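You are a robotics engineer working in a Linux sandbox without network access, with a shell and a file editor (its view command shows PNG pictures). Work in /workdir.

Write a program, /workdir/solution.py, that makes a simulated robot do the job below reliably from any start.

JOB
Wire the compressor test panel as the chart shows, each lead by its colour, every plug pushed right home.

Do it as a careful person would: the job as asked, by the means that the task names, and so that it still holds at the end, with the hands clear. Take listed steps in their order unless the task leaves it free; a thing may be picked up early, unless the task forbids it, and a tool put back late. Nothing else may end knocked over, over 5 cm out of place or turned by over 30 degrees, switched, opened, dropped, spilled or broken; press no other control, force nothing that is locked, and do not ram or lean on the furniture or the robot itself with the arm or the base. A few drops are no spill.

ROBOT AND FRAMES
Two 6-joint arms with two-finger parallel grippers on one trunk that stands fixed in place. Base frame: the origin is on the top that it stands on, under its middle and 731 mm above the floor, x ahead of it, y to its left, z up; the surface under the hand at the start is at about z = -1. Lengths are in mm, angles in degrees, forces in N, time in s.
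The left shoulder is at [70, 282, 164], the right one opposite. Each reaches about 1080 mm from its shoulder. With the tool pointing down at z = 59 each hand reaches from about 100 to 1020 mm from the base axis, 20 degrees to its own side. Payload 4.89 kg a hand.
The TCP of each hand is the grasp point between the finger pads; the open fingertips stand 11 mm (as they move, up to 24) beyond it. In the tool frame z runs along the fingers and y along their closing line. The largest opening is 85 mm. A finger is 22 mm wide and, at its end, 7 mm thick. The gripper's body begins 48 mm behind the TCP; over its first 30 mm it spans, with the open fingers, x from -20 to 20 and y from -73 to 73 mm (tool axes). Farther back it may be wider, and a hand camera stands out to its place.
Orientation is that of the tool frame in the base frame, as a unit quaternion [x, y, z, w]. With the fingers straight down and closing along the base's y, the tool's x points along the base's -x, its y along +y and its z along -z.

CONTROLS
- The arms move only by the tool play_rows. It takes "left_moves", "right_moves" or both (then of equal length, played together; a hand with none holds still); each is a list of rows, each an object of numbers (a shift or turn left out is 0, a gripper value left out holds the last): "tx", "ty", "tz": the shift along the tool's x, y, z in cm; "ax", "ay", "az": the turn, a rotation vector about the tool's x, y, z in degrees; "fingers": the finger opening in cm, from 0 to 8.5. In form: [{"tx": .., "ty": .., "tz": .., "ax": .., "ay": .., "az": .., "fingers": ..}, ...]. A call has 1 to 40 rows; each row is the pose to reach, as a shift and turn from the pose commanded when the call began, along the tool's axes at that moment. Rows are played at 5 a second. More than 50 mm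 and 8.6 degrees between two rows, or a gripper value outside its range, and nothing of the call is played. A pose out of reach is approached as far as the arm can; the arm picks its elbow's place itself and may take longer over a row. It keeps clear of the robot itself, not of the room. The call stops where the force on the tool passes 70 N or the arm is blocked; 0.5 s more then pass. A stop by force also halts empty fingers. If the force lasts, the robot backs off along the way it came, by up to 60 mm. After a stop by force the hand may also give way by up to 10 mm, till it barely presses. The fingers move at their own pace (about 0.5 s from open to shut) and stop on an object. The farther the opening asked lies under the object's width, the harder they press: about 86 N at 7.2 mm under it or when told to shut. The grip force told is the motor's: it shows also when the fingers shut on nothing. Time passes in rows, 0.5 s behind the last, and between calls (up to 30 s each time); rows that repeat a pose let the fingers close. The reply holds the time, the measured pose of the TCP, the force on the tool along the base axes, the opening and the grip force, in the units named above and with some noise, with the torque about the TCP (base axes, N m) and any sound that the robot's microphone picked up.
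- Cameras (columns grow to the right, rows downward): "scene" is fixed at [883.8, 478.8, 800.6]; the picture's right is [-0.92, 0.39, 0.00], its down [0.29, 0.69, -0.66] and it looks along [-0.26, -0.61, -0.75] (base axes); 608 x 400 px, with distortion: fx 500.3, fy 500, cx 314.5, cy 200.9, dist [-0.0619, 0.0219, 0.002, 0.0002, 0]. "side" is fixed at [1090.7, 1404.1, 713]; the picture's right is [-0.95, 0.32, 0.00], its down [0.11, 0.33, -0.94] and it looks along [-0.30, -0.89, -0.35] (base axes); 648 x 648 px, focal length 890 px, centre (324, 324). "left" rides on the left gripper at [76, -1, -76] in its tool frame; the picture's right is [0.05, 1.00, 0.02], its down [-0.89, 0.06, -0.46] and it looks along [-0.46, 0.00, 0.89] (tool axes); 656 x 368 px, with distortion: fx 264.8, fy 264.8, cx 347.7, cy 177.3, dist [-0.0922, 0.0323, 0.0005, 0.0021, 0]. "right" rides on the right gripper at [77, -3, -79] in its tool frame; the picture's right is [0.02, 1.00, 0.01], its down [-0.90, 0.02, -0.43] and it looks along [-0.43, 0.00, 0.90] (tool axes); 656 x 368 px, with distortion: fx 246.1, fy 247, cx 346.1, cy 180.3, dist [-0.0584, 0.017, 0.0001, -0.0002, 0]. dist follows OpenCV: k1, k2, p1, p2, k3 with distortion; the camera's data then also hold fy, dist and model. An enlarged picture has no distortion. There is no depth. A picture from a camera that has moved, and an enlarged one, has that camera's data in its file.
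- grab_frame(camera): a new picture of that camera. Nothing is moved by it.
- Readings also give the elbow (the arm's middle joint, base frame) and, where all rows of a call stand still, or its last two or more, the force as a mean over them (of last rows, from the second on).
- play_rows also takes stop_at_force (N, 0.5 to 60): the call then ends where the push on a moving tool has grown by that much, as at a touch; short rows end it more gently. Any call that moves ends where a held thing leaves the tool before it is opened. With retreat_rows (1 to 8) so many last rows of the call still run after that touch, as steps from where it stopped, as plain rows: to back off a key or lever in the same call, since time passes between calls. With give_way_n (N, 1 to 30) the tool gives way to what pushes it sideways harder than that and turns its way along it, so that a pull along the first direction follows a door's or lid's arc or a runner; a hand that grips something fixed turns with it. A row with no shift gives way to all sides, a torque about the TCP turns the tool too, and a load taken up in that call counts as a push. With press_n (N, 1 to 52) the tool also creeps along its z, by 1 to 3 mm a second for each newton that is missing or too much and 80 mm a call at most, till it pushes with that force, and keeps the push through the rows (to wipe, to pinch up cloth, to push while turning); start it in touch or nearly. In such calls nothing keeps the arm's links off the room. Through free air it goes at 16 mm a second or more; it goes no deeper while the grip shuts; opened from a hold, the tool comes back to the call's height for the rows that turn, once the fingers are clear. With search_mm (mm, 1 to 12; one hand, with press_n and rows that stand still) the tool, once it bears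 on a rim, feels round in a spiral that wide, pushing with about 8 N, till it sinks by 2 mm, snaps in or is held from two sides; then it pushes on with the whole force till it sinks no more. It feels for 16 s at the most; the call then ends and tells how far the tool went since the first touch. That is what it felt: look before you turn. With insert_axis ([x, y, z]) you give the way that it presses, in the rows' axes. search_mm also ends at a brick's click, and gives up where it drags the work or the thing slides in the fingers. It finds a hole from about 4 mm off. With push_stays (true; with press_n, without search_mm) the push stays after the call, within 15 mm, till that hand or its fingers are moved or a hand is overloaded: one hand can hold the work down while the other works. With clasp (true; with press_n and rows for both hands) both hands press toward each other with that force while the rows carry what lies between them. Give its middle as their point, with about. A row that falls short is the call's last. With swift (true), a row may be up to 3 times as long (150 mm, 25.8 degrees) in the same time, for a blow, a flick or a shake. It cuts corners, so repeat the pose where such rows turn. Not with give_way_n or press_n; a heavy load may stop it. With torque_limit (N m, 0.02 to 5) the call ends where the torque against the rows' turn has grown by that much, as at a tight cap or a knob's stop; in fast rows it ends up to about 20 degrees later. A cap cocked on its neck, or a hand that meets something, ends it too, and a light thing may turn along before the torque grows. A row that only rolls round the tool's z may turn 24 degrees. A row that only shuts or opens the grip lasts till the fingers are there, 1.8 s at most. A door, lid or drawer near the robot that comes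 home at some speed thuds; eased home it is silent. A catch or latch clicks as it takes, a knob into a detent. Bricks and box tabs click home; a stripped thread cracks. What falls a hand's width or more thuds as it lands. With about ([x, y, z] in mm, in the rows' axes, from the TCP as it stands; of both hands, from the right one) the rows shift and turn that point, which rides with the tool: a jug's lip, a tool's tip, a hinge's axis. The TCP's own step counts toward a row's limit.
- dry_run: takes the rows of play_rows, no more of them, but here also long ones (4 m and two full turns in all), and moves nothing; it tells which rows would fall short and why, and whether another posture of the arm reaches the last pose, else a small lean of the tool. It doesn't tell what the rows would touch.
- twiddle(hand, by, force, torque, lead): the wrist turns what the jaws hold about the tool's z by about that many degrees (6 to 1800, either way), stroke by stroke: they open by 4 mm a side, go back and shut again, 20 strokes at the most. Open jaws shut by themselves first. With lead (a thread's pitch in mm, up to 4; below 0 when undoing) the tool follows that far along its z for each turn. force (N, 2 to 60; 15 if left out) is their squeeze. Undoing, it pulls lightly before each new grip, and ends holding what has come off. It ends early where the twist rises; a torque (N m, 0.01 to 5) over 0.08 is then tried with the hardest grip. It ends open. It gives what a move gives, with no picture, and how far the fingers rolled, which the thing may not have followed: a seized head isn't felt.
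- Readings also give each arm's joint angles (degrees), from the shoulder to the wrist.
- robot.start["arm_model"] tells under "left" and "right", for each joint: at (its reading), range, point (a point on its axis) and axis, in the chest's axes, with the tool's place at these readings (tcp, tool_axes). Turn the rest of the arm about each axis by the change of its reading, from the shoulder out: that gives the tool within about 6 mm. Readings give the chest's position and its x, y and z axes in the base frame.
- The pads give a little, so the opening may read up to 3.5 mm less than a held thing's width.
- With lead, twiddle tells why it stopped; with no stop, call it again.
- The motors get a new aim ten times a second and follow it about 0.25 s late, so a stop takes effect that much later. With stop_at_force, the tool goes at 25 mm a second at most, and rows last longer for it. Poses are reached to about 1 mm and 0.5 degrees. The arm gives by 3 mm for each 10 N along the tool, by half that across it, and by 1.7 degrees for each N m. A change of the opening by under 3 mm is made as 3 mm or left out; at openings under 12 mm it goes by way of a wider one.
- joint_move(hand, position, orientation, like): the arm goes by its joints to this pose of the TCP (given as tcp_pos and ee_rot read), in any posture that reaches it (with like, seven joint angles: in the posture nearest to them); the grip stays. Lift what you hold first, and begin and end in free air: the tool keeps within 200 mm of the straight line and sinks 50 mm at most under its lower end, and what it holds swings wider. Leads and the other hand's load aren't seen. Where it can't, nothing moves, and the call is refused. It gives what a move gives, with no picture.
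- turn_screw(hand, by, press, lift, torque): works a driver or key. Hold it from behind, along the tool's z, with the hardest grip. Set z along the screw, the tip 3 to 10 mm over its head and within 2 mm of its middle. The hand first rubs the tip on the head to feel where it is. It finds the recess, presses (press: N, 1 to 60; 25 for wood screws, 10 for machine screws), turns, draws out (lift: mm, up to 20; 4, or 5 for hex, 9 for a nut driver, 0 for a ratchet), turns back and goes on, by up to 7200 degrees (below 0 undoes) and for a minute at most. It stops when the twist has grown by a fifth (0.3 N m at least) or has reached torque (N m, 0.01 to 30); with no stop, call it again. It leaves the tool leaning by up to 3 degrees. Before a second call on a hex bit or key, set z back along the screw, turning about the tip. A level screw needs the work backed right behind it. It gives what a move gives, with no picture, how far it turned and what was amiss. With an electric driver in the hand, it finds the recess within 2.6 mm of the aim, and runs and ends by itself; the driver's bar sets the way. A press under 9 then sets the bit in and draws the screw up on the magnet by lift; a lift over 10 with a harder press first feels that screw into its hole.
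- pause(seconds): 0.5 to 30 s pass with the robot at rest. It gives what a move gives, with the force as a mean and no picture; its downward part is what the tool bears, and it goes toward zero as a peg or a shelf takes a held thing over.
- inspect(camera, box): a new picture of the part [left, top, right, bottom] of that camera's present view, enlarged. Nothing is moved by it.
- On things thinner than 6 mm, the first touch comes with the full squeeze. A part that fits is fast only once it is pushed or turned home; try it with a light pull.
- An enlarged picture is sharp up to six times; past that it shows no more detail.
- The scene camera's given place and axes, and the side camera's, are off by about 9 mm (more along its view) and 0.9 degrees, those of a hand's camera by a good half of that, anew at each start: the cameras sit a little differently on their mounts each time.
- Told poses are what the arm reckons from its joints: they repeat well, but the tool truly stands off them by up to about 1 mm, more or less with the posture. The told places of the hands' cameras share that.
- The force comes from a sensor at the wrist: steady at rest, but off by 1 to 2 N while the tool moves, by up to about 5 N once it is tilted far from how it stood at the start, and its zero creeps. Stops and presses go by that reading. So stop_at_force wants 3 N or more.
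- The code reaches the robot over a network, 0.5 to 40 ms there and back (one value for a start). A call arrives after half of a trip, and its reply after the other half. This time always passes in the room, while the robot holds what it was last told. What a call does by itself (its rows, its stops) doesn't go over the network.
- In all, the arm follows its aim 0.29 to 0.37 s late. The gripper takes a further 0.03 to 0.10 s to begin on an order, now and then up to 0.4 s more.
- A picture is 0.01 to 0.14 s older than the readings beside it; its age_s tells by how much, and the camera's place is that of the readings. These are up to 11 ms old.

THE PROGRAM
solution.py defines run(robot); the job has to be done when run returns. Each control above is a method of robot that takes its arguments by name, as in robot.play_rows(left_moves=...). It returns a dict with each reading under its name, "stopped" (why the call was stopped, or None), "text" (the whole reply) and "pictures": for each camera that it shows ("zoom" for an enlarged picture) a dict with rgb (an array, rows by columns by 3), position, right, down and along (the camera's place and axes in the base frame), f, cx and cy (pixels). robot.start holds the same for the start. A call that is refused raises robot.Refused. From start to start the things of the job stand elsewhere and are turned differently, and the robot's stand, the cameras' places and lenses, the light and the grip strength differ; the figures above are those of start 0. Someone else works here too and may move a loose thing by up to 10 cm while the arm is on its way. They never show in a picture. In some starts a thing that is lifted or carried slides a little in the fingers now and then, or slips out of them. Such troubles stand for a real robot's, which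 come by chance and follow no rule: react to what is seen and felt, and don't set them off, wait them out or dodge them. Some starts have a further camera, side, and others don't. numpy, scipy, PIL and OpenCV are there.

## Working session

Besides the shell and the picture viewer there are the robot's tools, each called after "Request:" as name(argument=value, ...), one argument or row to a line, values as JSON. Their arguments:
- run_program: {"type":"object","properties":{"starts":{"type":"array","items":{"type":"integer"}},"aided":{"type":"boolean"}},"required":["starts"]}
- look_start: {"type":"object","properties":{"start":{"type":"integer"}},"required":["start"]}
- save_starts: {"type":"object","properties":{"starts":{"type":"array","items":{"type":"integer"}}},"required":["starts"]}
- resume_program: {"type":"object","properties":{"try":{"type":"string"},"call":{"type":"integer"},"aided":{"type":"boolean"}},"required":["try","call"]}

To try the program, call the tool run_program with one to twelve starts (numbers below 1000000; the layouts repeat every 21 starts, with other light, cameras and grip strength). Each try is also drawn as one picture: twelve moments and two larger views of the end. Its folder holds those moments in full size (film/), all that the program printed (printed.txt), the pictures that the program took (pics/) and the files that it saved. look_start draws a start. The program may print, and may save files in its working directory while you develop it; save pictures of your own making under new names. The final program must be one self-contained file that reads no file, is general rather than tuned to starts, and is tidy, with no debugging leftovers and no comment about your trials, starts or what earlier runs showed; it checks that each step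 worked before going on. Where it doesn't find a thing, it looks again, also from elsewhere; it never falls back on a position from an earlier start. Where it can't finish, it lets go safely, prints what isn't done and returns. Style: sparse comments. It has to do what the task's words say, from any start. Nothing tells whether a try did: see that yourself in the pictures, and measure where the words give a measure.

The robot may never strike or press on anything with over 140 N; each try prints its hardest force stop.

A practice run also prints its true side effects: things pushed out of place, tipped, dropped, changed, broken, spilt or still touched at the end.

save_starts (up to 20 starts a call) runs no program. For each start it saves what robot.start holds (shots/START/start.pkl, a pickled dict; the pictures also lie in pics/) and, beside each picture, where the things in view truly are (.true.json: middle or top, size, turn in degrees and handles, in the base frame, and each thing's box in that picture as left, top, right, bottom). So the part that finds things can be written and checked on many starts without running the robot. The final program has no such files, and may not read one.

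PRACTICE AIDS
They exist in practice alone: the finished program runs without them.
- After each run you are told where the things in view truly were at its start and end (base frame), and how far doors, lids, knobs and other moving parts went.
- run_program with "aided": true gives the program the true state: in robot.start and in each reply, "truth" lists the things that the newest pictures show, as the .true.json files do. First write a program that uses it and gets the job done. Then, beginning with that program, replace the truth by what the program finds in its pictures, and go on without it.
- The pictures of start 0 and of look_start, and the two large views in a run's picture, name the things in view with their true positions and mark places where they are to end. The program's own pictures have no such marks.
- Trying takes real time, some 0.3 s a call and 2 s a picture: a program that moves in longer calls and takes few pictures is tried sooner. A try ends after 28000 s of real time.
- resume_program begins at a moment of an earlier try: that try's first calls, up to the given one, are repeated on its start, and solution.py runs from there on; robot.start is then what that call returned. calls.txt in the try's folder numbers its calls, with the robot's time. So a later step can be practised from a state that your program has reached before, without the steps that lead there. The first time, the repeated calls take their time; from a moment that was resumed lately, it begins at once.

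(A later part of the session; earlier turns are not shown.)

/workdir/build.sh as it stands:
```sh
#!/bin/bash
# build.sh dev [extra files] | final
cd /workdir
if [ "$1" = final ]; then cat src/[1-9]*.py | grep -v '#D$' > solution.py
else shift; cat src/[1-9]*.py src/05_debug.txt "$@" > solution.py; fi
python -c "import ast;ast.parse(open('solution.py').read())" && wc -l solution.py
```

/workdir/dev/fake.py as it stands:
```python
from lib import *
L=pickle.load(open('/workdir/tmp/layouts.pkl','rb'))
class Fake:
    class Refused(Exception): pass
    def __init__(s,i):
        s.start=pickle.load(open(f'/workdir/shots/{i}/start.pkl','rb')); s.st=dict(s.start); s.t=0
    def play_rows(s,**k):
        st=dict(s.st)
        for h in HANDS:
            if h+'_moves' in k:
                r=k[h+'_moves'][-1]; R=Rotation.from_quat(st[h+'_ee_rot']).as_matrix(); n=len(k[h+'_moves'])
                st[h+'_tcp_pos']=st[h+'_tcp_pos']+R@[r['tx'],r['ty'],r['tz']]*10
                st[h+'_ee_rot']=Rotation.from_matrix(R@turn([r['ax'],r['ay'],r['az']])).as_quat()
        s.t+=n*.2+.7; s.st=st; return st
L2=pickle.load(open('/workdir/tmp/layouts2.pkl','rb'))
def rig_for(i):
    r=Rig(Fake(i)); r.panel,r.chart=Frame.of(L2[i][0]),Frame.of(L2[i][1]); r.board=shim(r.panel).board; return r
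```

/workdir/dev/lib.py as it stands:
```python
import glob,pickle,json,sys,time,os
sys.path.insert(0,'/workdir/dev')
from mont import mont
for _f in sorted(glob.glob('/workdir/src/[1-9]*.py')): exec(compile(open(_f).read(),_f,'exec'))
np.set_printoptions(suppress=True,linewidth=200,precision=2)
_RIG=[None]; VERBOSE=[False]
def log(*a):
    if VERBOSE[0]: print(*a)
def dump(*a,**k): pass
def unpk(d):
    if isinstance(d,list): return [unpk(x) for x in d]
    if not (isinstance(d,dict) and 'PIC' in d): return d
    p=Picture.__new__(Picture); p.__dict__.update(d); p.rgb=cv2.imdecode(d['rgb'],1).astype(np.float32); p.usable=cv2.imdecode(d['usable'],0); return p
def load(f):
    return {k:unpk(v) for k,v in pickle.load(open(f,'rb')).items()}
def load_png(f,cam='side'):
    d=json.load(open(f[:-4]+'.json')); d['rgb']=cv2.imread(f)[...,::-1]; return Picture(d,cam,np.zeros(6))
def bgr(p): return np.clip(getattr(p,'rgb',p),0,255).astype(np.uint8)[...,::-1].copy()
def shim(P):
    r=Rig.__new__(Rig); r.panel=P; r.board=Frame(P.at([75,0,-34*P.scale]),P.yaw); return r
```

```bash
cd /workdir/dev && export OMP_NUM_THREADS=1 OPENBLAS_NUM_THREADS=1; (timeout 570 python t_flow.py 0,2,4,6,8,10,12,14,16,18 > ../tmp/a.txt 2>&1 &) ; timeout 570 python t_flow.py 1,3,5,7,9,11,13,15,17,19 > ../tmp/b.txt 2>&1; sleep 3; cut -c1-420 ../tmp/a.txt ../tmp/b.txt
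```

```text
0 cpu 39 sim 367 whi/l>460 blu/l>340 red/lR red/lT2A bla/lC bla/rT1 yel/rS yel/lHERM blu/lT2B blu/lCOM whi/lFAN whi/rM
2 cpu 40 sim 364 bla/l>460 yel/l>370 whi/rM whi/rFAN blu/rCOM blu/lT2B yel/lHERM yel/lS red/lT2A red/lR bla/lT1 bla/lC
4 cpu 38 sim 363 whi/l>460 blu/l>360 red/lR red/lT2A bla/lC bla/lT1 yel/lS yel/lHERM blu/lT2B blu/rCOM whi/lFAN whi/rM
  attempts 132
6 cpu 35 sim 383 whi/l>270 blu/l>-290 red/lR red/rT2A bla/lC bla/lT1 yel/lS yel/rHERM blu/lT2B blu/rCOM whi/rFAN whi/rM
8 cpu 38 sim 372 whi/l>-300 blu/l>250 red/rT2A red/rR bla/rC bla/rT1 yel/rS yel/lHERM blu/rT2B blu/rCOM whi/lFAN whi/rM
10 cpu 37 sim 366 whi/l>460 blu/l>340 red/lR red/lT2A bla/rC bla/lT1 yel/lS yel/lHERM blu/rT2B blu/lCOM whi/lFAN whi/rM
12 cpu 43 sim 357 whi/l>460 blu/l>360 red/lR red/lT2A bla/lC bla/lT1 yel/lS yel/lHERM blu/lT2B blu/lCOM whi/lFAN whi/lM
14 cpu 37 sim 364 bla/r>-290 yel/l>280 whi/rM whi/rFAN blu/rCOM blu/rT2B yel/lHERM yel/lS red/rT2A red/lR bla/rT1 bla/lC
16 cpu 37 sim 367 whi/l>330 blu/l>460 red/lR red/lT2A bla/lC bla/rT1 yel/rS yel/lHERM blu/lT2B blu/rCOM whi/rFAN whi/rM
1 cpu 37 sim 362 whi/l>310 blu/l>460 red/rR red/rT2A bla/lC bla/rT1 yel/rS yel/rHERM blu/lT2B blu/rCOM whi/rFAN whi/rM
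3 cpu 35 sim 358 bla/l>460 yel/l>280 whi/rM whi/rFAN blu/rCOM blu/rT2B yel/rHERM yel/rS red/rT2A red/lR bla/lC bla/rT1
  attempts 157
5 cpu 40 sim 387 whi/l>280 blu/l>-280 red/lR red/rT2A bla/lC bla/lT1 yel/rS yel/rHERM blu/lT2B blu/rCOM whi/rFAN whi/rM
7 cpu 36 sim 361 whi/l>350 blu/l>460 red/rT2A red/lR bla/lC bla/rT1 yel/lS yel/rHERM blu/lT2B blu/rCOM whi/rFAN whi/rM
9 cpu 34 sim 365 whi/l>280 blu/l>460 red/lR red/lT2A bla/lC bla/lT1 yel/lS yel/lHERM blu/lT2B blu/rCOM whi/rFAN whi/rM
11 cpu 40 sim 365 whi/l>360 blu/l>460 red/lR red/rT2A bla/lC bla/lT1 yel/lS yel/rHERM blu/lT2B blu/rCOM whi/rFAN whi/rM
13 cpu 38 sim 359 whi/l>460 blu/l>350 red/lT2A red/lR bla/lC bla/lT1 yel/lS yel/lHERM blu/lT2B blu/lCOM whi/lFAN whi/lM
15 cpu 35 sim 359 whi/l>460 blu/l>360 red/lR red/lT2A bla/lC bla/lT1 yel/lS yel/lHERM blu/lT2B blu/lCOM whi/lFAN whi/lM
17 cpu 39 sim 363 whi/l>460 blu/l>300 red/lR red/lT2A bla/lC bla/lT1 yel/lS yel/rHERM blu/lT2B blu/rCOM whi/lFAN whi/lM
19 cpu 36 sim 364 whi/l>330 blu/l>460 red/rT2A red/lR bla/lC bla/rT1 yel/lS yel/rHERM blu/lT2B blu/rCOM whi/rFAN whi/rM
```

```bash
cd /workdir && sleep 20; tail -2 tmp/a.txt | cut -c1-600; ./build.sh dev
```

```text
16 cpu 37 sim 367 whi/l>330 blu/l>460 red/lR red/lT2A bla/lC bla/rT1 yel/rS yel/lHERM blu/lT2B blu/rCOM whi/rFAN whi/rM
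18 cpu 39 sim 372 bla/l>-290 yel/l>-310 !['wire', 'back_panel', 'travel'][  19 -500   73  500   40] !['wire', 'insert', 'move'][  23 -500   72  500   29] !['wire', 'release'][  19 -500   73  500   29] whi/rM whi/rFAN blu/lCOM blu/rT2B yel/lHERM yel/rS red/lT2A red/lR bla/lT1 bla/lC
2058 solution.py
```

```bash
cd /workdir && wc -l src/* solution.py && cat build.sh lg.sh
```

```text
    17 src/05_debug.txt
   132 src/10_core.py
   189 src/20_marks.py
   130 src/30_arm.py
   253 src/40_rig.py
   292 src/50_plugs.py
   167 src/60_setup.py
   228 src/70_work.py
   115 src/75_plan.py
   535 src/80_job.py
  2058 solution.py
  4116 total
#!/bin/bash
# build.sh dev [extra files] | final
cd /workdir
if [ "$1" = final ]; then cat src/[1-9]*.py | grep -v '#D$' > solution.py
else shift; cat src/[1-9]*.py src/05_debug.txt "$@" > solution.py; fi
python -c "import ast;ast.parse(open('solution.py').read())" && wc -l solution.py
#!/bin/bash
grep -v ':: stops so far: [0-9]*, the hardest at [0-9]* N$' $1/log.txt | sed -e 's/stops so far: [0-9]*, the hardest at [0-9]* N//' -e 's/ hand): the force on the tool changed by as much.*/) touch/' -e 's/(the readings are.*//' -e 's/np.float64//g' -e 's/array//g' -e 's/  */ /g' | cut -d' ' -f1,3- | cut -c1-${2:-170}
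```

```bash
cd /workdir && cat src/70_work.py
```

```text
# ------------------------------------------------------ poses for the work

PITCHES = (0, 8, -6, 16, -12, 24, -20, 32)
ROUGH_PITCHES = (-30, -40, 42)
DEPTH = 5.0
STANDOFF = 5.0
TRANSIT = 400.0
TOUCHDOWN = np.array([(30, 0, TRANSIT), (30, 0, 330), (130, 0, 270), (130, 0, 160)])


def in_hand(scale, pitch):
    """Where a plug sits in the tool's frame when the hand is pitched toward its cable."""
    sin, cos = np.sin(np.radians(pitch)), np.cos(np.radians(pitch))
    way = np.array([cos, 0, sin])
    tip = (DEPTH - 11 * abs(sin)) / cos
    nose = 11 * cos + tip * sin + max(8 - pitch / 4, 4.5) if pitch >= 0 else 19 - pitch / 2.7
    ahead = nose - BODY * scale / 2 if pitch in PITCHES else 8 * np.sign(-pitch)
    return Plug(None, UP * (FINGERTIP - tip) + way * ahead, way)


def firmly(held, scale):
    """Whether enough of the plug's body lies between the pads for a push."""
    x, _, z = held.at(np.linspace(-0.5, 0.5, 21) * BODY * scale).T
    return np.mean((np.abs(x) < 11) & (z < FINGERTIP)) > 0.25


def raised(pose, height):
    return pose + [0, 0, height, 0, 0, 0]


def outward(panel, poses, by):
    return poses + np.r_[panel.axes @ OUT * by, 0, 0, 0]


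def shifted(pose, along_tool):
    return pose + np.r_[tool_axes(pose) @ along_tool, 0, 0, 0]


def rocked(pose, pivot, angle):
    """The pose turned about the closing line through a point of the tool."""
    axes = tool_axes(pose) @ rot("y", angle)
    return pose_of(shifted(pose, pivot)[:3] - axes @ pivot, axes)


def slope(way):
    return np.degrees(np.arcsin(way[2]))


def laid(rig, x, y, yaw=0):
    return Plug(None, lying_at(rig, x, y), rig.panel.axes @ rot("z", yaw) @ -OUT)


def seat(panel, socket):
    return Plug(None, panel.drawn([BODY / 2, SOCKET_Y[socket], 0]), -panel.axes @ OUT, 0.6)


def grasp_pose(plug, held, twist=0.0, roll=0.0, aside=0.0):
    """Tool poses that have the plug where held says, but for a twist, a roll and a shift aside."""
    heading = np.degrees(np.arctan2(-plug.way[1], -plug.way[0]))
    twist, roll, aside = (values[..., None] for values in np.broadcast_arrays(twist, roll, aside))
    axes = turn((heading + twist) * UP) @ turn(roll * OUT) @ DOWN @ rot("y", slope(plug.way) + slope(held.way))
    return pose_of(plug.centre - np.einsum("...ij,...j", axes, held.centre - ACROSS * aside), axes)


def socket_pose(panel, socket, held, gap, roll):
    """Tool pose with the held plug in line with the socket, its body gap short of the face."""
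    axes = panel.axes @ rot("x", roll) @ DOWN @ rot("y", slope(held.way))
    centre = panel.at([gap + BODY * panel.scale / 2, SOCKET_Y[socket] * panel.scale, 0])
    return pose_of(centre - axes @ held.centre, axes)


def ready_pose(panel, socket, held, roll):
    return shifted(socket_pose(panel, socket, held, 20, roll), -34 * UP)


def backing_poses(panel, socket):
    """Poses with the shut fingers against the panel's back behind the socket, and their costs."""
    roll, pitch, yaw, aside = np.array(list(itertools.product(
        range(-60, 61, 10), range(-32, 17, 8), range(-120, 121, 30), range(-24, 25, 8)))).T
    axes = turn(np.c_[roll, pitch, 0 * yaw]) @ turn(np.outer(yaw, UP)) @ DOWN
    outline = finger_outline(0)
    fingers, links = (outline[part] @ axes.transpose(0, 2, 1) for part in (outline[:, 2] > -12, outline[:, 2] < -12))
    places = np.outer(3 - FINGERTIP * axes[:, 2, 2], UP)
    foremost = np.where((fingers + places[:, None])[..., 2] < PANEL_TOP * panel.scale + 2, fingers[..., 0], -np.inf)
    touching = foremost > foremost.max(1, keepdims=True) - 1
    places[:, 1] = (SOCKET_Y[socket] + aside) * panel.scale - np.average(fingers[..., 1], 1, touching)
    block = np.abs(BLOCK_Y - SOCKET_Y[socket]).argmin()
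    places[:, 0] = -BLOCK_DEPTH[block] * panel.scale - foremost.max(1)
    fits = ((np.abs(SOCKET_Y[socket] + aside - BLOCK_Y[block]) < BLOCK_HALF[block] - 6)
            & (panel_distance(panel.at(places[:, None] + links), panel).min(1) > 1.5))
    costs = (0.1 * aside ** 2 + 2e-4 * aside ** 4 + 0.03 * (roll ** 2 + pitch ** 2) + 2 * np.maximum(pitch, 0)
             + 40 * axes[:, 0, 1] ** 2)
    return pose_of(panel.at(places), panel.axes @ axes)[fits], costs[fits]


def way_behind(panel, back):
    """Waypoints from over the panel down to just behind it."""
    return [outward(panel, raised(back, z), x) for x, z in ((8, 55), (-STANDOFF, 35), (-STANDOFF, 15), (-STANDOFF, 0))]


def fingers_at(pose, opening):
    return pose[:3] + finger_outline(opening) @ tool_axes(pose).T


def finger_room(panel, socket, held, roll):
    """How far the fingers are from the panel once the plug is home."""
    return panel_distance(fingers_at(socket_pose(panel, socket, held, 0, roll), GIRTH * panel.scale), panel).min()


def plan_push(rig, hand, socket, held, neighbours=(), failed=()):
    """Cost, the pushing hand's roll and the other hand's pose behind the panel for a socket."""
    panel, best = rig.panel, (np.inf, None, None)
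    poses, costs = backing_poses(panel, socket)
    for pose in failed:
        costs += 300 * np.maximum(1 - norm((poses - pose) * [0.5, 0.5, 0.5, 0.5, 1, 1]) / 25, 0)
    for roll in -SIDE[hand] * np.array([10, 0, 20, 30, 40, -10]):
        push = [socket_pose(panel, socket, held, gap, roll) for gap in (-2, 18)]
        push.append(ready_pose(panel, socket, held, roll))
        fingers = panel.local(fingers_at(push[0], GIRTH * panel.scale + 4))[:, 1:] / panel.scale
        squeeze = sum(max(7 - norm(fingers - [SOCKET_Y[k], 0]).min(), 0) for k in neighbours)
        own = (0.06 * roll ** 2 + 12 * squeeze ** 2 + crowding(rig.room(hand, push).min(), 4)
               + crowding(10 * finger_room(panel, socket, held, roll), 5))
        if own < best[0]:
            index, cost = rig.choose(OTHER[hand], outward(panel, poses, -STANDOFF), costs,
                                     outward(panel, push, -STANDOFF), 3, 4, best[0] - own, rise=35)
            if index is not None:
                best = (own + cost, roll, poses[index])
    return best


class Clutter:
    """What lies in the way of fingers that come down: known plugs, and edges in the views."""

    def __init__(self, views, heights, plugs, scale):
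        self.views, self.heights = views, np.array(heights)
        along, radii = np.array([(17, 2), (14, 2), (8, 5.3), (4, 5), (0, 5), (-4, 5), (-8, 5.3),
                                 (-14, 3), (-18, 2), (-22, 1.5), (-26, 1.5)]).T * scale
        self.balls = np.reshape([plug.at(along) for plug in plugs], (-1, 3))
        self.radii = np.tile(radii, len(plugs))

    def cost(self, pose, opening):
        soles = finger_soles(opening)
        points = pose[:3] + soles @ tool_axes(pose).T
        near = norm(self.balls - pose[:3]) < 80
        offsets = points[:, None] - self.balls[near]
        offsets[..., 2] = np.maximum(offsets[..., 2], 0)
        sunk = np.max(self.radii[near] + 2 - norm(offsets), initial=0)
        columns = points[soles[:, 2] > 10, None] + self.heights[:, None] * UP
        return 14 * sunk ** 2 + 3 * occupied(self.views, columns).max(1).sum()


def plan_grasp(rig, hand, thing, girth, pitch, clutter, failed, bound):
    """Cost, pose and opening of the freest grasp with this pitch, or None if it costs over bound."""
    turns = np.array(list(itertools.product(range(-40, 41, 10), (0, -8, 8))))
    gaps = np.array(list(itertools.product((4, 2.6, 1.5), repeat=2)))
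    options, best = [], None
    for back in (0, 4, -3):
        held = in_hand(rig.panel.scale, pitch)
        held.centre = held.at(back)
        poses = grasp_pose(thing, held, turns[:, :1], turns[:, 1:], (gaps[:, 1] - gaps[:, 0]) / 2)
        room = np.minimum(rig.room(hand, poses[:, 0]), rig.room(hand, raised(poses[:, 0], 45)))
        costs = 8 * abs(back) + np.abs(turns) @ [1.2, 9] + 0.03 * turns[:, 0] ** 2 + crowding(room, 3)
        costs = costs[:, None] + np.sum(40 / gaps ** 2, 1)
        for pose in failed:
            costs += 250 * np.maximum(1 - norm((poses - pose) * [1, 1, 1, 0.3, 0.3, 0.3]) / 25, 0)
        openings = girth * rig.panel.scale + 22 * np.tan(np.radians(np.abs(turns[:, :1]))) + gaps.sum(1)
        options += zip(costs.ravel(), poses.reshape(-1, 6), openings.ravel())
    for cost, pose, opening in sorted(options, key=lambda option: option[0])[:150]:
        if cost >= bound:
            break
        soles = pose[:3] + finger_soles(opening) @ tool_axes(pose).T
        lift = max(np.max(rig.ground(soles, 2.5) - soles[:, 2]) + 0.5, 0)
        pose = raised(pose, lift)
        cost += 2 * crowding(8 * panel_distance(fingers_at(pose, opening), rig.panel).min(), 8)
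        cost += 15 * lift ** 2 if lift < 3 else np.inf
        if cost < bound and (cost := cost + clutter.cost(pose, opening)) < bound:
            best, bound = (cost, pose, opening), cost - 5
    return best


def hover_poses(rig, hand, plug, grasp):
    """Two poses to look at the plug from: a little aside, and nearly straight above it."""
    options = np.array(list(itertools.product((-55, -25), (0, 55, -55), (-105, -140), *[range(-36, 37, 12)] * 2)))
    poses = np.c_[0 * options[:, :3], np.full(len(options), grasp[3]), options[:, 3:]]
    poses[:, :3] = plug.centre + np.einsum("nij,nj->ni", tool_axes(poses), options[:, :3])
    eyes = poses[:, :3] + tool_axes(poses) @ rig.mount[hand][0]
    costs = (options[:, :3] @ [1, 0, -1] + 0.1 * norm(options[:, 3:]) ** 2
             + np.maximum(40 - rig.panel.local(eyes)[:, 0], 0))
    above, _ = rig.choose(hand, poses, costs + 2 * np.abs(options[:, 1]), least=3)
    if above is None:
        raise Failed(f"no place to look at a {plug.colour} plug from")
    baseline = 200 * norm(np.cross(unit(eyes - plug.centre), unit(eyes[above] - plug.centre)))
    aside, _ = rig.choose(hand, poses, costs + 3 * np.abs(baseline - 55), least=3)
    return poses[aside], poses[above]


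def carrying_poses(rig, hand, points):
    """Poses that dangle a lead over points (x, y, height), leaning as the reach needs, and their costs."""
    leans = np.array(list(itertools.product(range(-45, 46, 15), (0, -15, -30))))
    axes = rig.panel.axes @ turn(leans[:, 1:] * ACROSS) @ turn(leans[:, :1] * OUT) @ DOWN
    offsets = pose_of((DEPTH - FINGERTIP) * axes[:, :, 2] + 0.7 * leans[:, 1:] * UP, axes)
    poses = np.concatenate([offsets + np.r_[lying_at(rig, x, y) + UP * z, 0, 0, 0] for x, y, z in points])
    room = np.minimum(rig.room(hand, poses), rig.room(hand, raised(poses, 20)))
    costs = crowding(room, 6).reshape(len(points), -1) + leans ** 2 @ [0.02, 0.08]
    return poses.reshape(*costs.shape, 6)[range(len(points)), costs.argmin(1)], costs.min(1)


def waiting_pose(rig, hand, goal, others):
    """A pose near goal that is clear of all the other hand's poses."""
    side, level = SIDE[hand], rig.panel.origin[2]
    poses = np.array([(x, side * y, level + z, *goal[3:] * [1, share, share]) for x, y, z, share in
                      itertools.product(range(200, 561, 60), range(-120, 601, 45), (145, 225, 325), (0, 1))])
    over_work = np.abs(rig.panel.local(poses[:, :3])[:, 1]) < 400
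    poses = np.r_[[goal], poses[over_work | (poses[:, 2] > level + 300)]]
    index, _ = rig.choose(hand, poses, 0.3 * norm(poses - goal), others, 4, 15)
    if index is None:
        raise Failed(f"no place to wait for the {hand} hand")
    return poses[index]


def elbow_room(rig, hand, poses):
    """Clearance of each pose from the other arm, once that is out of the way."""
    other = OTHER[hand]
    waits = np.array([(x, SIDE[other] * y, rig.panel.origin[2] + 325, 0, 0, 0)
                      for x in (260, 500) for y in (150, 375, 600)])
    return np.max([rig.apart(hand, poses, wait) for wait in waits[np.argsort(-rig.room(other, waits))[:4]]], 0) - 15
```

```bash
cd /workdir && cat src/80_job.py | head -330
```

```text
# ------------------------------------------------------------------ the job

Grasp = namedtuple("Grasp", "cost move plug thing pose opening")
LOOKOUTS = (OVERHEAD, ((150, 200, 300), (110, 170, -35), -30), ((170, 90, 200), (60, 60, -35), -150))
LANDING = (14, 6, 3.5, 2, 0.7, -0.6, -2, -4, -6)
GIVE, HARDEST_PUSH = 0.3, 56.0
ROCKING = (0, -2.5, 0, 2.5, 0, -1, 0)
HOME_GAP = 2.0
MOST_MOVES, MOST_SETBACKS, MOST_REPUSHES = 60, 12, 6


class Job:
    def __init__(self, rig, wiring):
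        self.rig, self.wiring, self.scale = rig, wiring, rig.panel.scale
        self.planner, self.pushes = Planner(rig, wiring), {}
        self.gaps, self.home = {}, set()
        self.loose, self.views, self.lanes = [], [], [0]
        self.mirages, self.bad_grasps, self.bad_backs = [], [], []
        self.misses, self.repushes = Counter(), Counter()

    def open_sockets(self, colour):
        return [k for k in self.planner.sockets[colour] if k not in self.gaps]

    def across(self, points):
        return self.rig.panel.local(points)[..., 1]

    def work(self):
        setbacks = 0
        for _ in range(MOST_MOVES):
            try:
                self.survey()
                half_in = [k for k in self.gaps.keys() - self.home if self.repushes[k] < MOST_REPUSHES]
                if half_in:
                    self.push_again(half_in[0])
                elif self.loose:
                    self.fetch(self.next_moves())
                else:
                    return
                setbacks = 0
            except Failed as problem:
                log('FAILED', problem)  #D
                setbacks += 1
                if setbacks > MOST_SETBACKS:
                    raise
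                print("Trying again:", problem)
                let_go(self.rig)

    # looking

    def survey(self):
        """Look from above, and from elsewhere while plugs are missing."""
        rig, self.views = self.rig, []
        extent = {hand: max(SIDE[hand] * y for y in self.lanes) for hand in HANDS}
        for post in LOOKOUTS:
            usual = post is OVERHEAD
            take_posts(rig, post, {hand: np.clip(extent[hand] - 290, 0, 150) * usual for hand in HANDS})
            if any(holds(rig, hand) for hand in HANDS):
                raise Failed("a lead is still in the fingers")
            strips = [(hand, ys) for hand in HANDS for ys in ((-70, 270), (-270, 70), (190, 520))
                      if ys[0] < 0 or not usual or extent[hand] > 230]
            regions = [rig.panel.at([(x, SIDE[hand] * y, -35) for x in (-45, 190 if usual else 280) for y in ys])
                       for hand, ys in strips]
            pictures = [rig.shoot(hand, region) for (hand, _), region in zip(strips, regions)]
            if usual:
                self.follow_panel(pictures)
            self.views += [View(p, region.mean(0), self.scale) for p, region in zip(pictures, regions)]
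            dump('survey', views=pictures, home=set(self.home), mids=[r.mean(0) for r in regions])  #D
            all_seated = self.check_sockets(post is LOOKOUTS[-1])
            if self.count_plugs() and all_seated:
                break
        self.lanes = [0] + [self.across(plug.centre) for plug in self.loose]

    def follow_panel(self, pictures):
        rig, doubt = self.rig, [15, 15, 0.05, 4, 0.0003]
        panel, agreeing = fit_frame(pictures, PANEL_LABELS, rig.panel, doubt, (12, 4))
        if agreeing < 10:
            wide = [rig.shoot(hand) for hand in HANDS]
            guess = locate_panel(wide, rig.panel, [self.scale]) or rig.panel
            panel, agreeing = fit_frame(pictures + wide, PANEL_LABELS, guess, doubt, (12, 4))
        if agreeing < 20 or norm(panel.vector() - rig.panel.vector()) > 0.7: log('panel', agreeing, panel.vector() - rig.panel.vector())  #D
        if agreeing < 5:
            raise Failed("the panel was lost from sight")
        rig.panel = panel
        if norm((panel.vector() - self.planner.panel.vector()) * [1, 1, 1, 3, 0]) > 8:
            self.planner, self.pushes = Planner(rig, self.wiring), {}

    def check_sockets(self, last_look):
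        """Note how far each plug stands out of its socket; False while one that was put in doesn't show."""
        all_seen = True
        for socket, colour in enumerate(self.wiring):
            plug, gap = seated_plug(self.views, self.rig.panel, socket)
            if socket in self.home and (plug.score < 0.45 or gap > 0.5 or plug.colour != colour) or socket not in self.home and plug.score > 0.25: log('  seat', TERMINALS[socket], plug.colour, plug.score, gap)  #D
            if plug.score > 0.25 if socket in self.gaps else plug.score > 0.5 and plug.colour == colour:
                self.gaps[socket] = gap
                if gap < HOME_GAP or socket not in self.home:
                    continue
            elif socket not in self.gaps:
                continue
            elif last_look:
                del self.gaps[socket]
            if last_look:
                self.home.discard(socket)
            all_seen = False
        return all_seen

    def count_plugs(self):
        """Keep the best seen loose plugs of each colour; True if each open lead shows one clearly."""
        found = find_plugs(self.views, self.rig, self.seats())
        for plug in found:
            plug.score -= 0.15 * sum(p.colour == plug.colour and overlap(p, plug) for p in self.mirages)
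        found = sorted((plug for plug in found if plug.score > 0.3), key=lambda plug: -plug.score)
        self.loose, clear = [], True
        for colour in filter(self.open_sockets, COLOURS):
            ends = [plug for plug in found if plug.colour == colour][:len(self.open_sockets(colour))]
            self.loose += ends[:1] + [plug for plug in ends[1:]
                                      if plug.score > min(0.35 + norm(plug.centre - ends[0].centre) / 700, 0.62)]
            clear &= bool(ends) and ends[0].score > 0.55
        log('loose', *['%s%s%.2f(%d,%d,%d,%d)' % ('' if p in self.loose else '~', p.colour[:3], p.score, *self.rig.panel.local(p.centre), wrap(np.degrees(np.arctan2(-p.way[1], -p.way[0])) - self.rig.panel.yaw)) for p in found if p in self.loose or p.score > 0.5])  #D
        return clear

    def seats(self):
        return [seat(self.rig.panel, socket) for socket in self.gaps]

    def clutter(self, plug, close_views=None):
        others = [other for other in self.loose if other is not plug] + self.seats()
        heights = np.arange(2, 42, 3) if close_views else [2]
        return Clutter(close_views or self.views, heights, others, self.scale)

    # choosing

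    def loops(self):
        return [colour for colour in set(self.wiring) if not self.open_sockets(colour)]

    def next_moves(self):
        """The moves worth making with the lead whose turn it is."""
        leads = {}
        for plug in self.loose:
            leads[plug.colour] = np.append(leads.get(plug.colour, []), self.across(plug.centre))
        fresh = {colour: ys for colour, ys in leads.items() if len(self.open_sockets(colour)) == 2}
        begun = min(leads.keys() - fresh.keys(), key=self.misses.__getitem__, default=None)
        if begun and (self.misses[begun] < 5 or not fresh):
            return self.planner.finishings(begun, *self.open_sockets(begun), self.loops(), leads)
        return self.planner.openings(set(self.wiring) - fresh.keys(), fresh, self.misses)

    def push_cost(self, move, pitch):
        key = (move.hand, move.socket, pitch)
        if key not in self.pushes:
            self.pushes[key] = plan_push(self.rig, move.hand, move.socket, in_hand(self.scale, pitch))[0]
        return max(self.pushes[key] - self.planner.push[move.hand][move.socket], 0)

    def choose_grasp(self, moves, plugs):
        """The best move with its grasp; plugs are (plug, pieces of its cable, clutter)."""
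        options = []
        for move, (plug, cable, clutter) in itertools.product(moves, plugs):
            ways = [(0, plug, pitch) for pitch in PITCHES]
            if move.socket is None:
                ways += [(0, plug, pitch) for pitch in ROUGH_PITCHES]
                ways += [(120, piece, pitch) for piece in cable for pitch in (0, -20)]
            options += [(move.cost + extra + 0.06 * pitch ** 2 - 2 * min(pitch, 0) + 500 * max(0.75 - plug.score, 0),
                         move, plug, thing, pitch, clutter) for extra, thing, pitch in ways]
        best, known = Grasp(NEVER, *[None] * 5), {}
        for cost, move, plug, thing, pitch, clutter in sorted(options, key=lambda option: option[0]):
            if cost + 15 > best.cost:
                break
            if (key := (move.hand, thing, pitch)) not in known:
                known[key] = plan_grasp(self.rig, move.hand, thing, GIRTH if thing is plug else CORD + 3, pitch,
                                        clutter, self.bad_grasps, best.cost - cost)
            if known[key] and (cost := cost + known[key][0]) < best.cost:
                cost += 0 if move.socket is None or pitch == 0 else self.push_cost(move, pitch)
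                if cost < best.cost:
                    best = Grasp(cost, move, plug, thing, *known[key][1:])
                    note = (pitch, 'plug' if thing is plug else 'cable', known[key][0])  #D
        if best.move is None:
            raise Failed(f"the {moves[0].colour} lead is out of reach")
        log('  grasp', int(best.cost), *best.move[1:], self.rig.panel.local(best.thing.centre).astype(int), *note, best.pose[3:].astype(int), best.opening)  #D
        return best

    def free_spot(self, hand, held, x, move):
        """Tool pose that lays what is held down in the open, about x from the panel in the move's lane."""
        rig, y, poses, costs = self.rig, move.place, [], []
        blocked = self.planner.blocked(None, self.loops(), {} if move.landing is None else {held.colour: [move.landing]})
        clutter = Clutter(self.views, [2], [p for p in self.loose if p.colour != held.colour], self.scale)
        for dx, dy, yaw, tilt in itertools.product((0, 25, -20, 55), range(-90, 91, 15), (0, -25, 25),
                                                   {0, abs(round(slope(held.way)))}):
            pose = grasp_pose(laid(rig, x + dx, y + dy, yaw), in_hand(self.scale, 0) if tilt else held)
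            poses.append(raised(pose, tilt / 6))
            costs.append(3 * abs(dy) + abs(dx) + abs(yaw) + 6 * tilt + clutter.cost(pose, 20) / 2
                         + np.interp(y + dy, LANES, blocked, NEVER, NEVER))
        index, _ = rig.choose(hand, poses, np.array(costs), least=3)
        if index is None:
            raise Failed("no place to lay a plug down")
        return poses[index]

    # handling

    def fetch(self, moves):
        rig, colour = self.rig, moves[0].colour
        self.misses[colour] += 1
        ends = [plug for plug in self.loose if plug.colour == colour]
        first = self.choose_grasp(moves, [(plug, [Plug(colour, plug.at(-50), plug.way)], self.clutter(plug))
                                          for plug in ends])
        hand = first.move.hand
        views = self.look_closer(hand, first.plug, first.pose)
        plug = close_plug(views, rig, first.plug)
        if plug is None:
            self.mirages.append(first.plug)
            raise Failed(f"a {colour} plug is not where it was seen")
        cable = trace_cable(views, plug, self.scale)[1:]
        for piece in cable:
            piece.centre = lowered(rig, piece.centre)
        grasp = self.choose_grasp([move for move in moves if move.hand == hand],
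                                  [(plug, cable, self.clutter(first.plug, views))])
        move = grasp.move
        self.bad_grasps.append(grasp.pose)
        held = self.grip(hand, grasp)
        self.lanes += [move.place, move.landing or 0]
        if move.landing is not None:
            mate = next((end for end in ends if end is not first.plug), plug)
            shorter = norm(grasp.thing.centre - plug.centre) + 0.7 * slope(held.way)
            self.hoist(hand, mate, move.landing, shorter, self.entangled(ends) or grasp.thing is not plug)
        if move.socket is not None and self.wire(hand, held, move.socket):
            self.misses, self.bad_grasps = Counter(), []
        else:
            self.lay_down(hand, self.free_spot(hand, held, 80 + norm(grasp.thing.centre - plug.centre), move))
            self.misses[colour] -= 0.7

    def entangled(self, plugs):
        ys = self.across(np.concatenate([plug.at(np.array([0, -60])) for plug in plugs]))
        return any(nearness(ys, self.planner.span(colour), 15).any() for colour in self.loops())

    def approach(self, hand, way, then=(), fingers=None, standby=None, **options):
        """Take one hand along a way while the other gives it room, also for the poses that follow."""
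        rig, other = self.rig, OTHER[hand]
        wait = waiting_pose(rig, other, rig.aim[other] if standby is None else standby,
                            [*way[::-1 - len(way) // 6], *then])
        return rig.travel({hand: way, other: [wait]}, None if fingers is None else {hand: fingers}, **options)

    def look_closer(self, hand, plug, grasp):
        rig = self.rig
        aside, above = hover_poses(rig, hand, plug, grasp)
        region = plug.at(-15) + 58 * np.array([OUT, -OUT, ACROSS, -ACROSS]) @ rot("z", grasp[3]).T
        standby = np.array([260, -SIDE[hand] * 330, rig.panel.origin[2] + 225, 0, 0, 0])
        self.approach(hand, [aside], [above, grasp], 0, standby, rest=2)
        pictures = [rig.shoot(hand, region)]
        rig.travel({hand: [above]})
        pictures.append(rig.shoot(hand, region))
        dump('hover', views=pictures, plug=plug)  #D
        return [View(picture, plug.centre, self.scale) for picture in pictures]

    def grip(self, hand, grasp):
        """Shut the fingers on the plug or its cable; returns that in the tool's frame."""
        rig, (*_, plug, thing, pose, opening) = self.rig, grasp
        self.approach(hand, [raised(pose, 70), raised(pose, 45)], [pose], opening, carrying=hand)
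        rig.settle(hand)
        stopped = rig.move(hand, *[raised(pose, height) for height in (12, 9, 6, 3, 0)], stride=5, stop_at_force=8)
        short = rig.measured(hand)[2] - pose[2]
        if stopped or short > 1.5: log('  landed', rig.measured(hand) - rig.unwound(hand, pose), rig.force(hand), rig.opening(hand))  #D
        landed = stopped or rig.force(hand)[2] > 3
        if short < (4 if landed else 12):
            rig.move(hand, raised(pose, short + 0.3 if landed else 0), fingers=0, rest=1)
            width = rig.opening(hand) / self.scale
            log('  shut', width, rig.force(hand))  #D
            if abs(width - GIRTH) < 1.1 if thing is plug else 0.2 * CORD < width < 1.6 * CORD:
                here = rig.measured(hand)
                centre, way = np.array([thing.centre - here[:3], thing.way]) @ tool_axes(here) * [1, 0, 1]
                return Plug(plug.colour, centre, unit(way))
            dump('missed', views=[rig.shoot(c, plug.centre + 45 * np.r_[np.eye(3), -np.eye(3)]) for c in (hand, 'scene')])  #D
            rig.move(hand, raised(rig.measured(hand), 0.5), fingers=opening + 3, rest=1)
        else: dump('blocked', views=[rig.shoot(c, plug.centre + 45 * np.r_[np.eye(3), -np.eye(3)]) for c in (hand, 'scene')])  #D
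        rig.move(hand, raised(pose, 60), stride=5, stop_at_force=8)
        raise Failed(f"the fingers did not get hold of the {plug.colour} lead")

    def check_hold(self, hand):
        if not holds(self.rig, hand):
            raise Failed("a lead slipped out of the fingers")

    def lift_toward(self, hand, goal):
        """Waypoints that take a held plug up and clear of the panel."""
        rig, here = self.rig, self.rig.aim[hand]
        up = raised(here, max(rig.panel.origin[2] + 50 - here[2], 0))
        out = up + np.r_[rig.panel.axes @ OUT * max(60 - rig.panel.local(up[:3])[0], 0), 0, 0, 0]
        options = out + np.outer((0, 0.15, 0.3, 0.6), rig.unwound(hand, goal) - out)
        return [here + (up - here) * 0.4, options[np.argmax(rig.room(hand, options) > 3)]]

    def hoist(self, hand, mate, lane, shorter, warily):
        """Lift the held lead clear of the others and land its free plug in the lane."""
        rig = self.rig
        x, y, _ = rig.panel.local(mate.centre)
        for nearer in np.linspace(y, lane, 6):
            points = [(np.clip(x - 20, 40, 110), nearer, z) for z in (290, TRANSIT)] + list(TOUCHDOWN + lane * ACROSS)
            poses, costs = carrying_poses(rig, hand, points - shorter * UP)
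            if np.isfinite(costs).all():
                break
        else:
            raise Failed(f"the {mate.colour} lead cannot be lifted clear")
        poses = rig.unwound(hand, poses)
        lift = self.lift_toward(hand, poses[0])
        log('  hoist', int(y), int(nearer), int(shorter), warily, poses[:, 4:].round().astype(int).tolist())  #D
        way = np.r_[lift, stepped(lift[-1], poses[:1], 35), stepped(poses[0], poses[1:2], 14)]
        if self.approach(hand, way, carrying=hand, rest=0, steady=True, **{"stop_at_force": 6} if warily else {}):
            self.check_hold(hand)
            rig.move(hand, *lift[::-1])
            raise Failed(f"the {mate.colour} lead is caught")
        self.check_hold(hand)
        for way in (stepped(poses[1], poses[2:3], 35), stepped(poses[2], poses[3:], 20)):
            self.approach(hand, way, poses[2:], carrying=hand, rest=0, steady=True)
            self.check_hold(hand)

    def lay_down(self, hand, pose):
        rig = self.rig
        self.approach(hand, self.lift_toward(hand, raised(pose, 60)) + [raised(pose, 60), raised(pose, 14)],
                      [pose], carrying=hand, rest=0)
        self.check_hold(hand)
        rig.move(hand, pose, stride=3.5, stop_at_force=5)
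        log('  laid', rig.panel.local(pose[:3]), rig.measured(hand)[2] - pose[2], rig.opening(hand))  #D
        self.lanes.append(self.across(pose[:3]))
        let_go(rig)

    def push_plan(self, hand, socket, held):
        return plan_push(self.rig, hand, socket, held, self.gaps.keys() & {socket - 1, socket + 1}, self.bad_backs)

    def back_panel(self, hand, way, back, fingers=None):
        """Take the hand along its way, while the other one comes down behind the panel and touches it."""
        rig, other = self.rig, OTHER[hand]
        over, *down = way_behind(rig.panel, back)
        wait = waiting_pose(rig, other, raised(over, 55), way)
        if rig.travel({hand: way, other: [wait] * (len(way) - 1) + [over]}, {other: 0, **(fingers or {})},
                      rest=0, carrying=hand):
```

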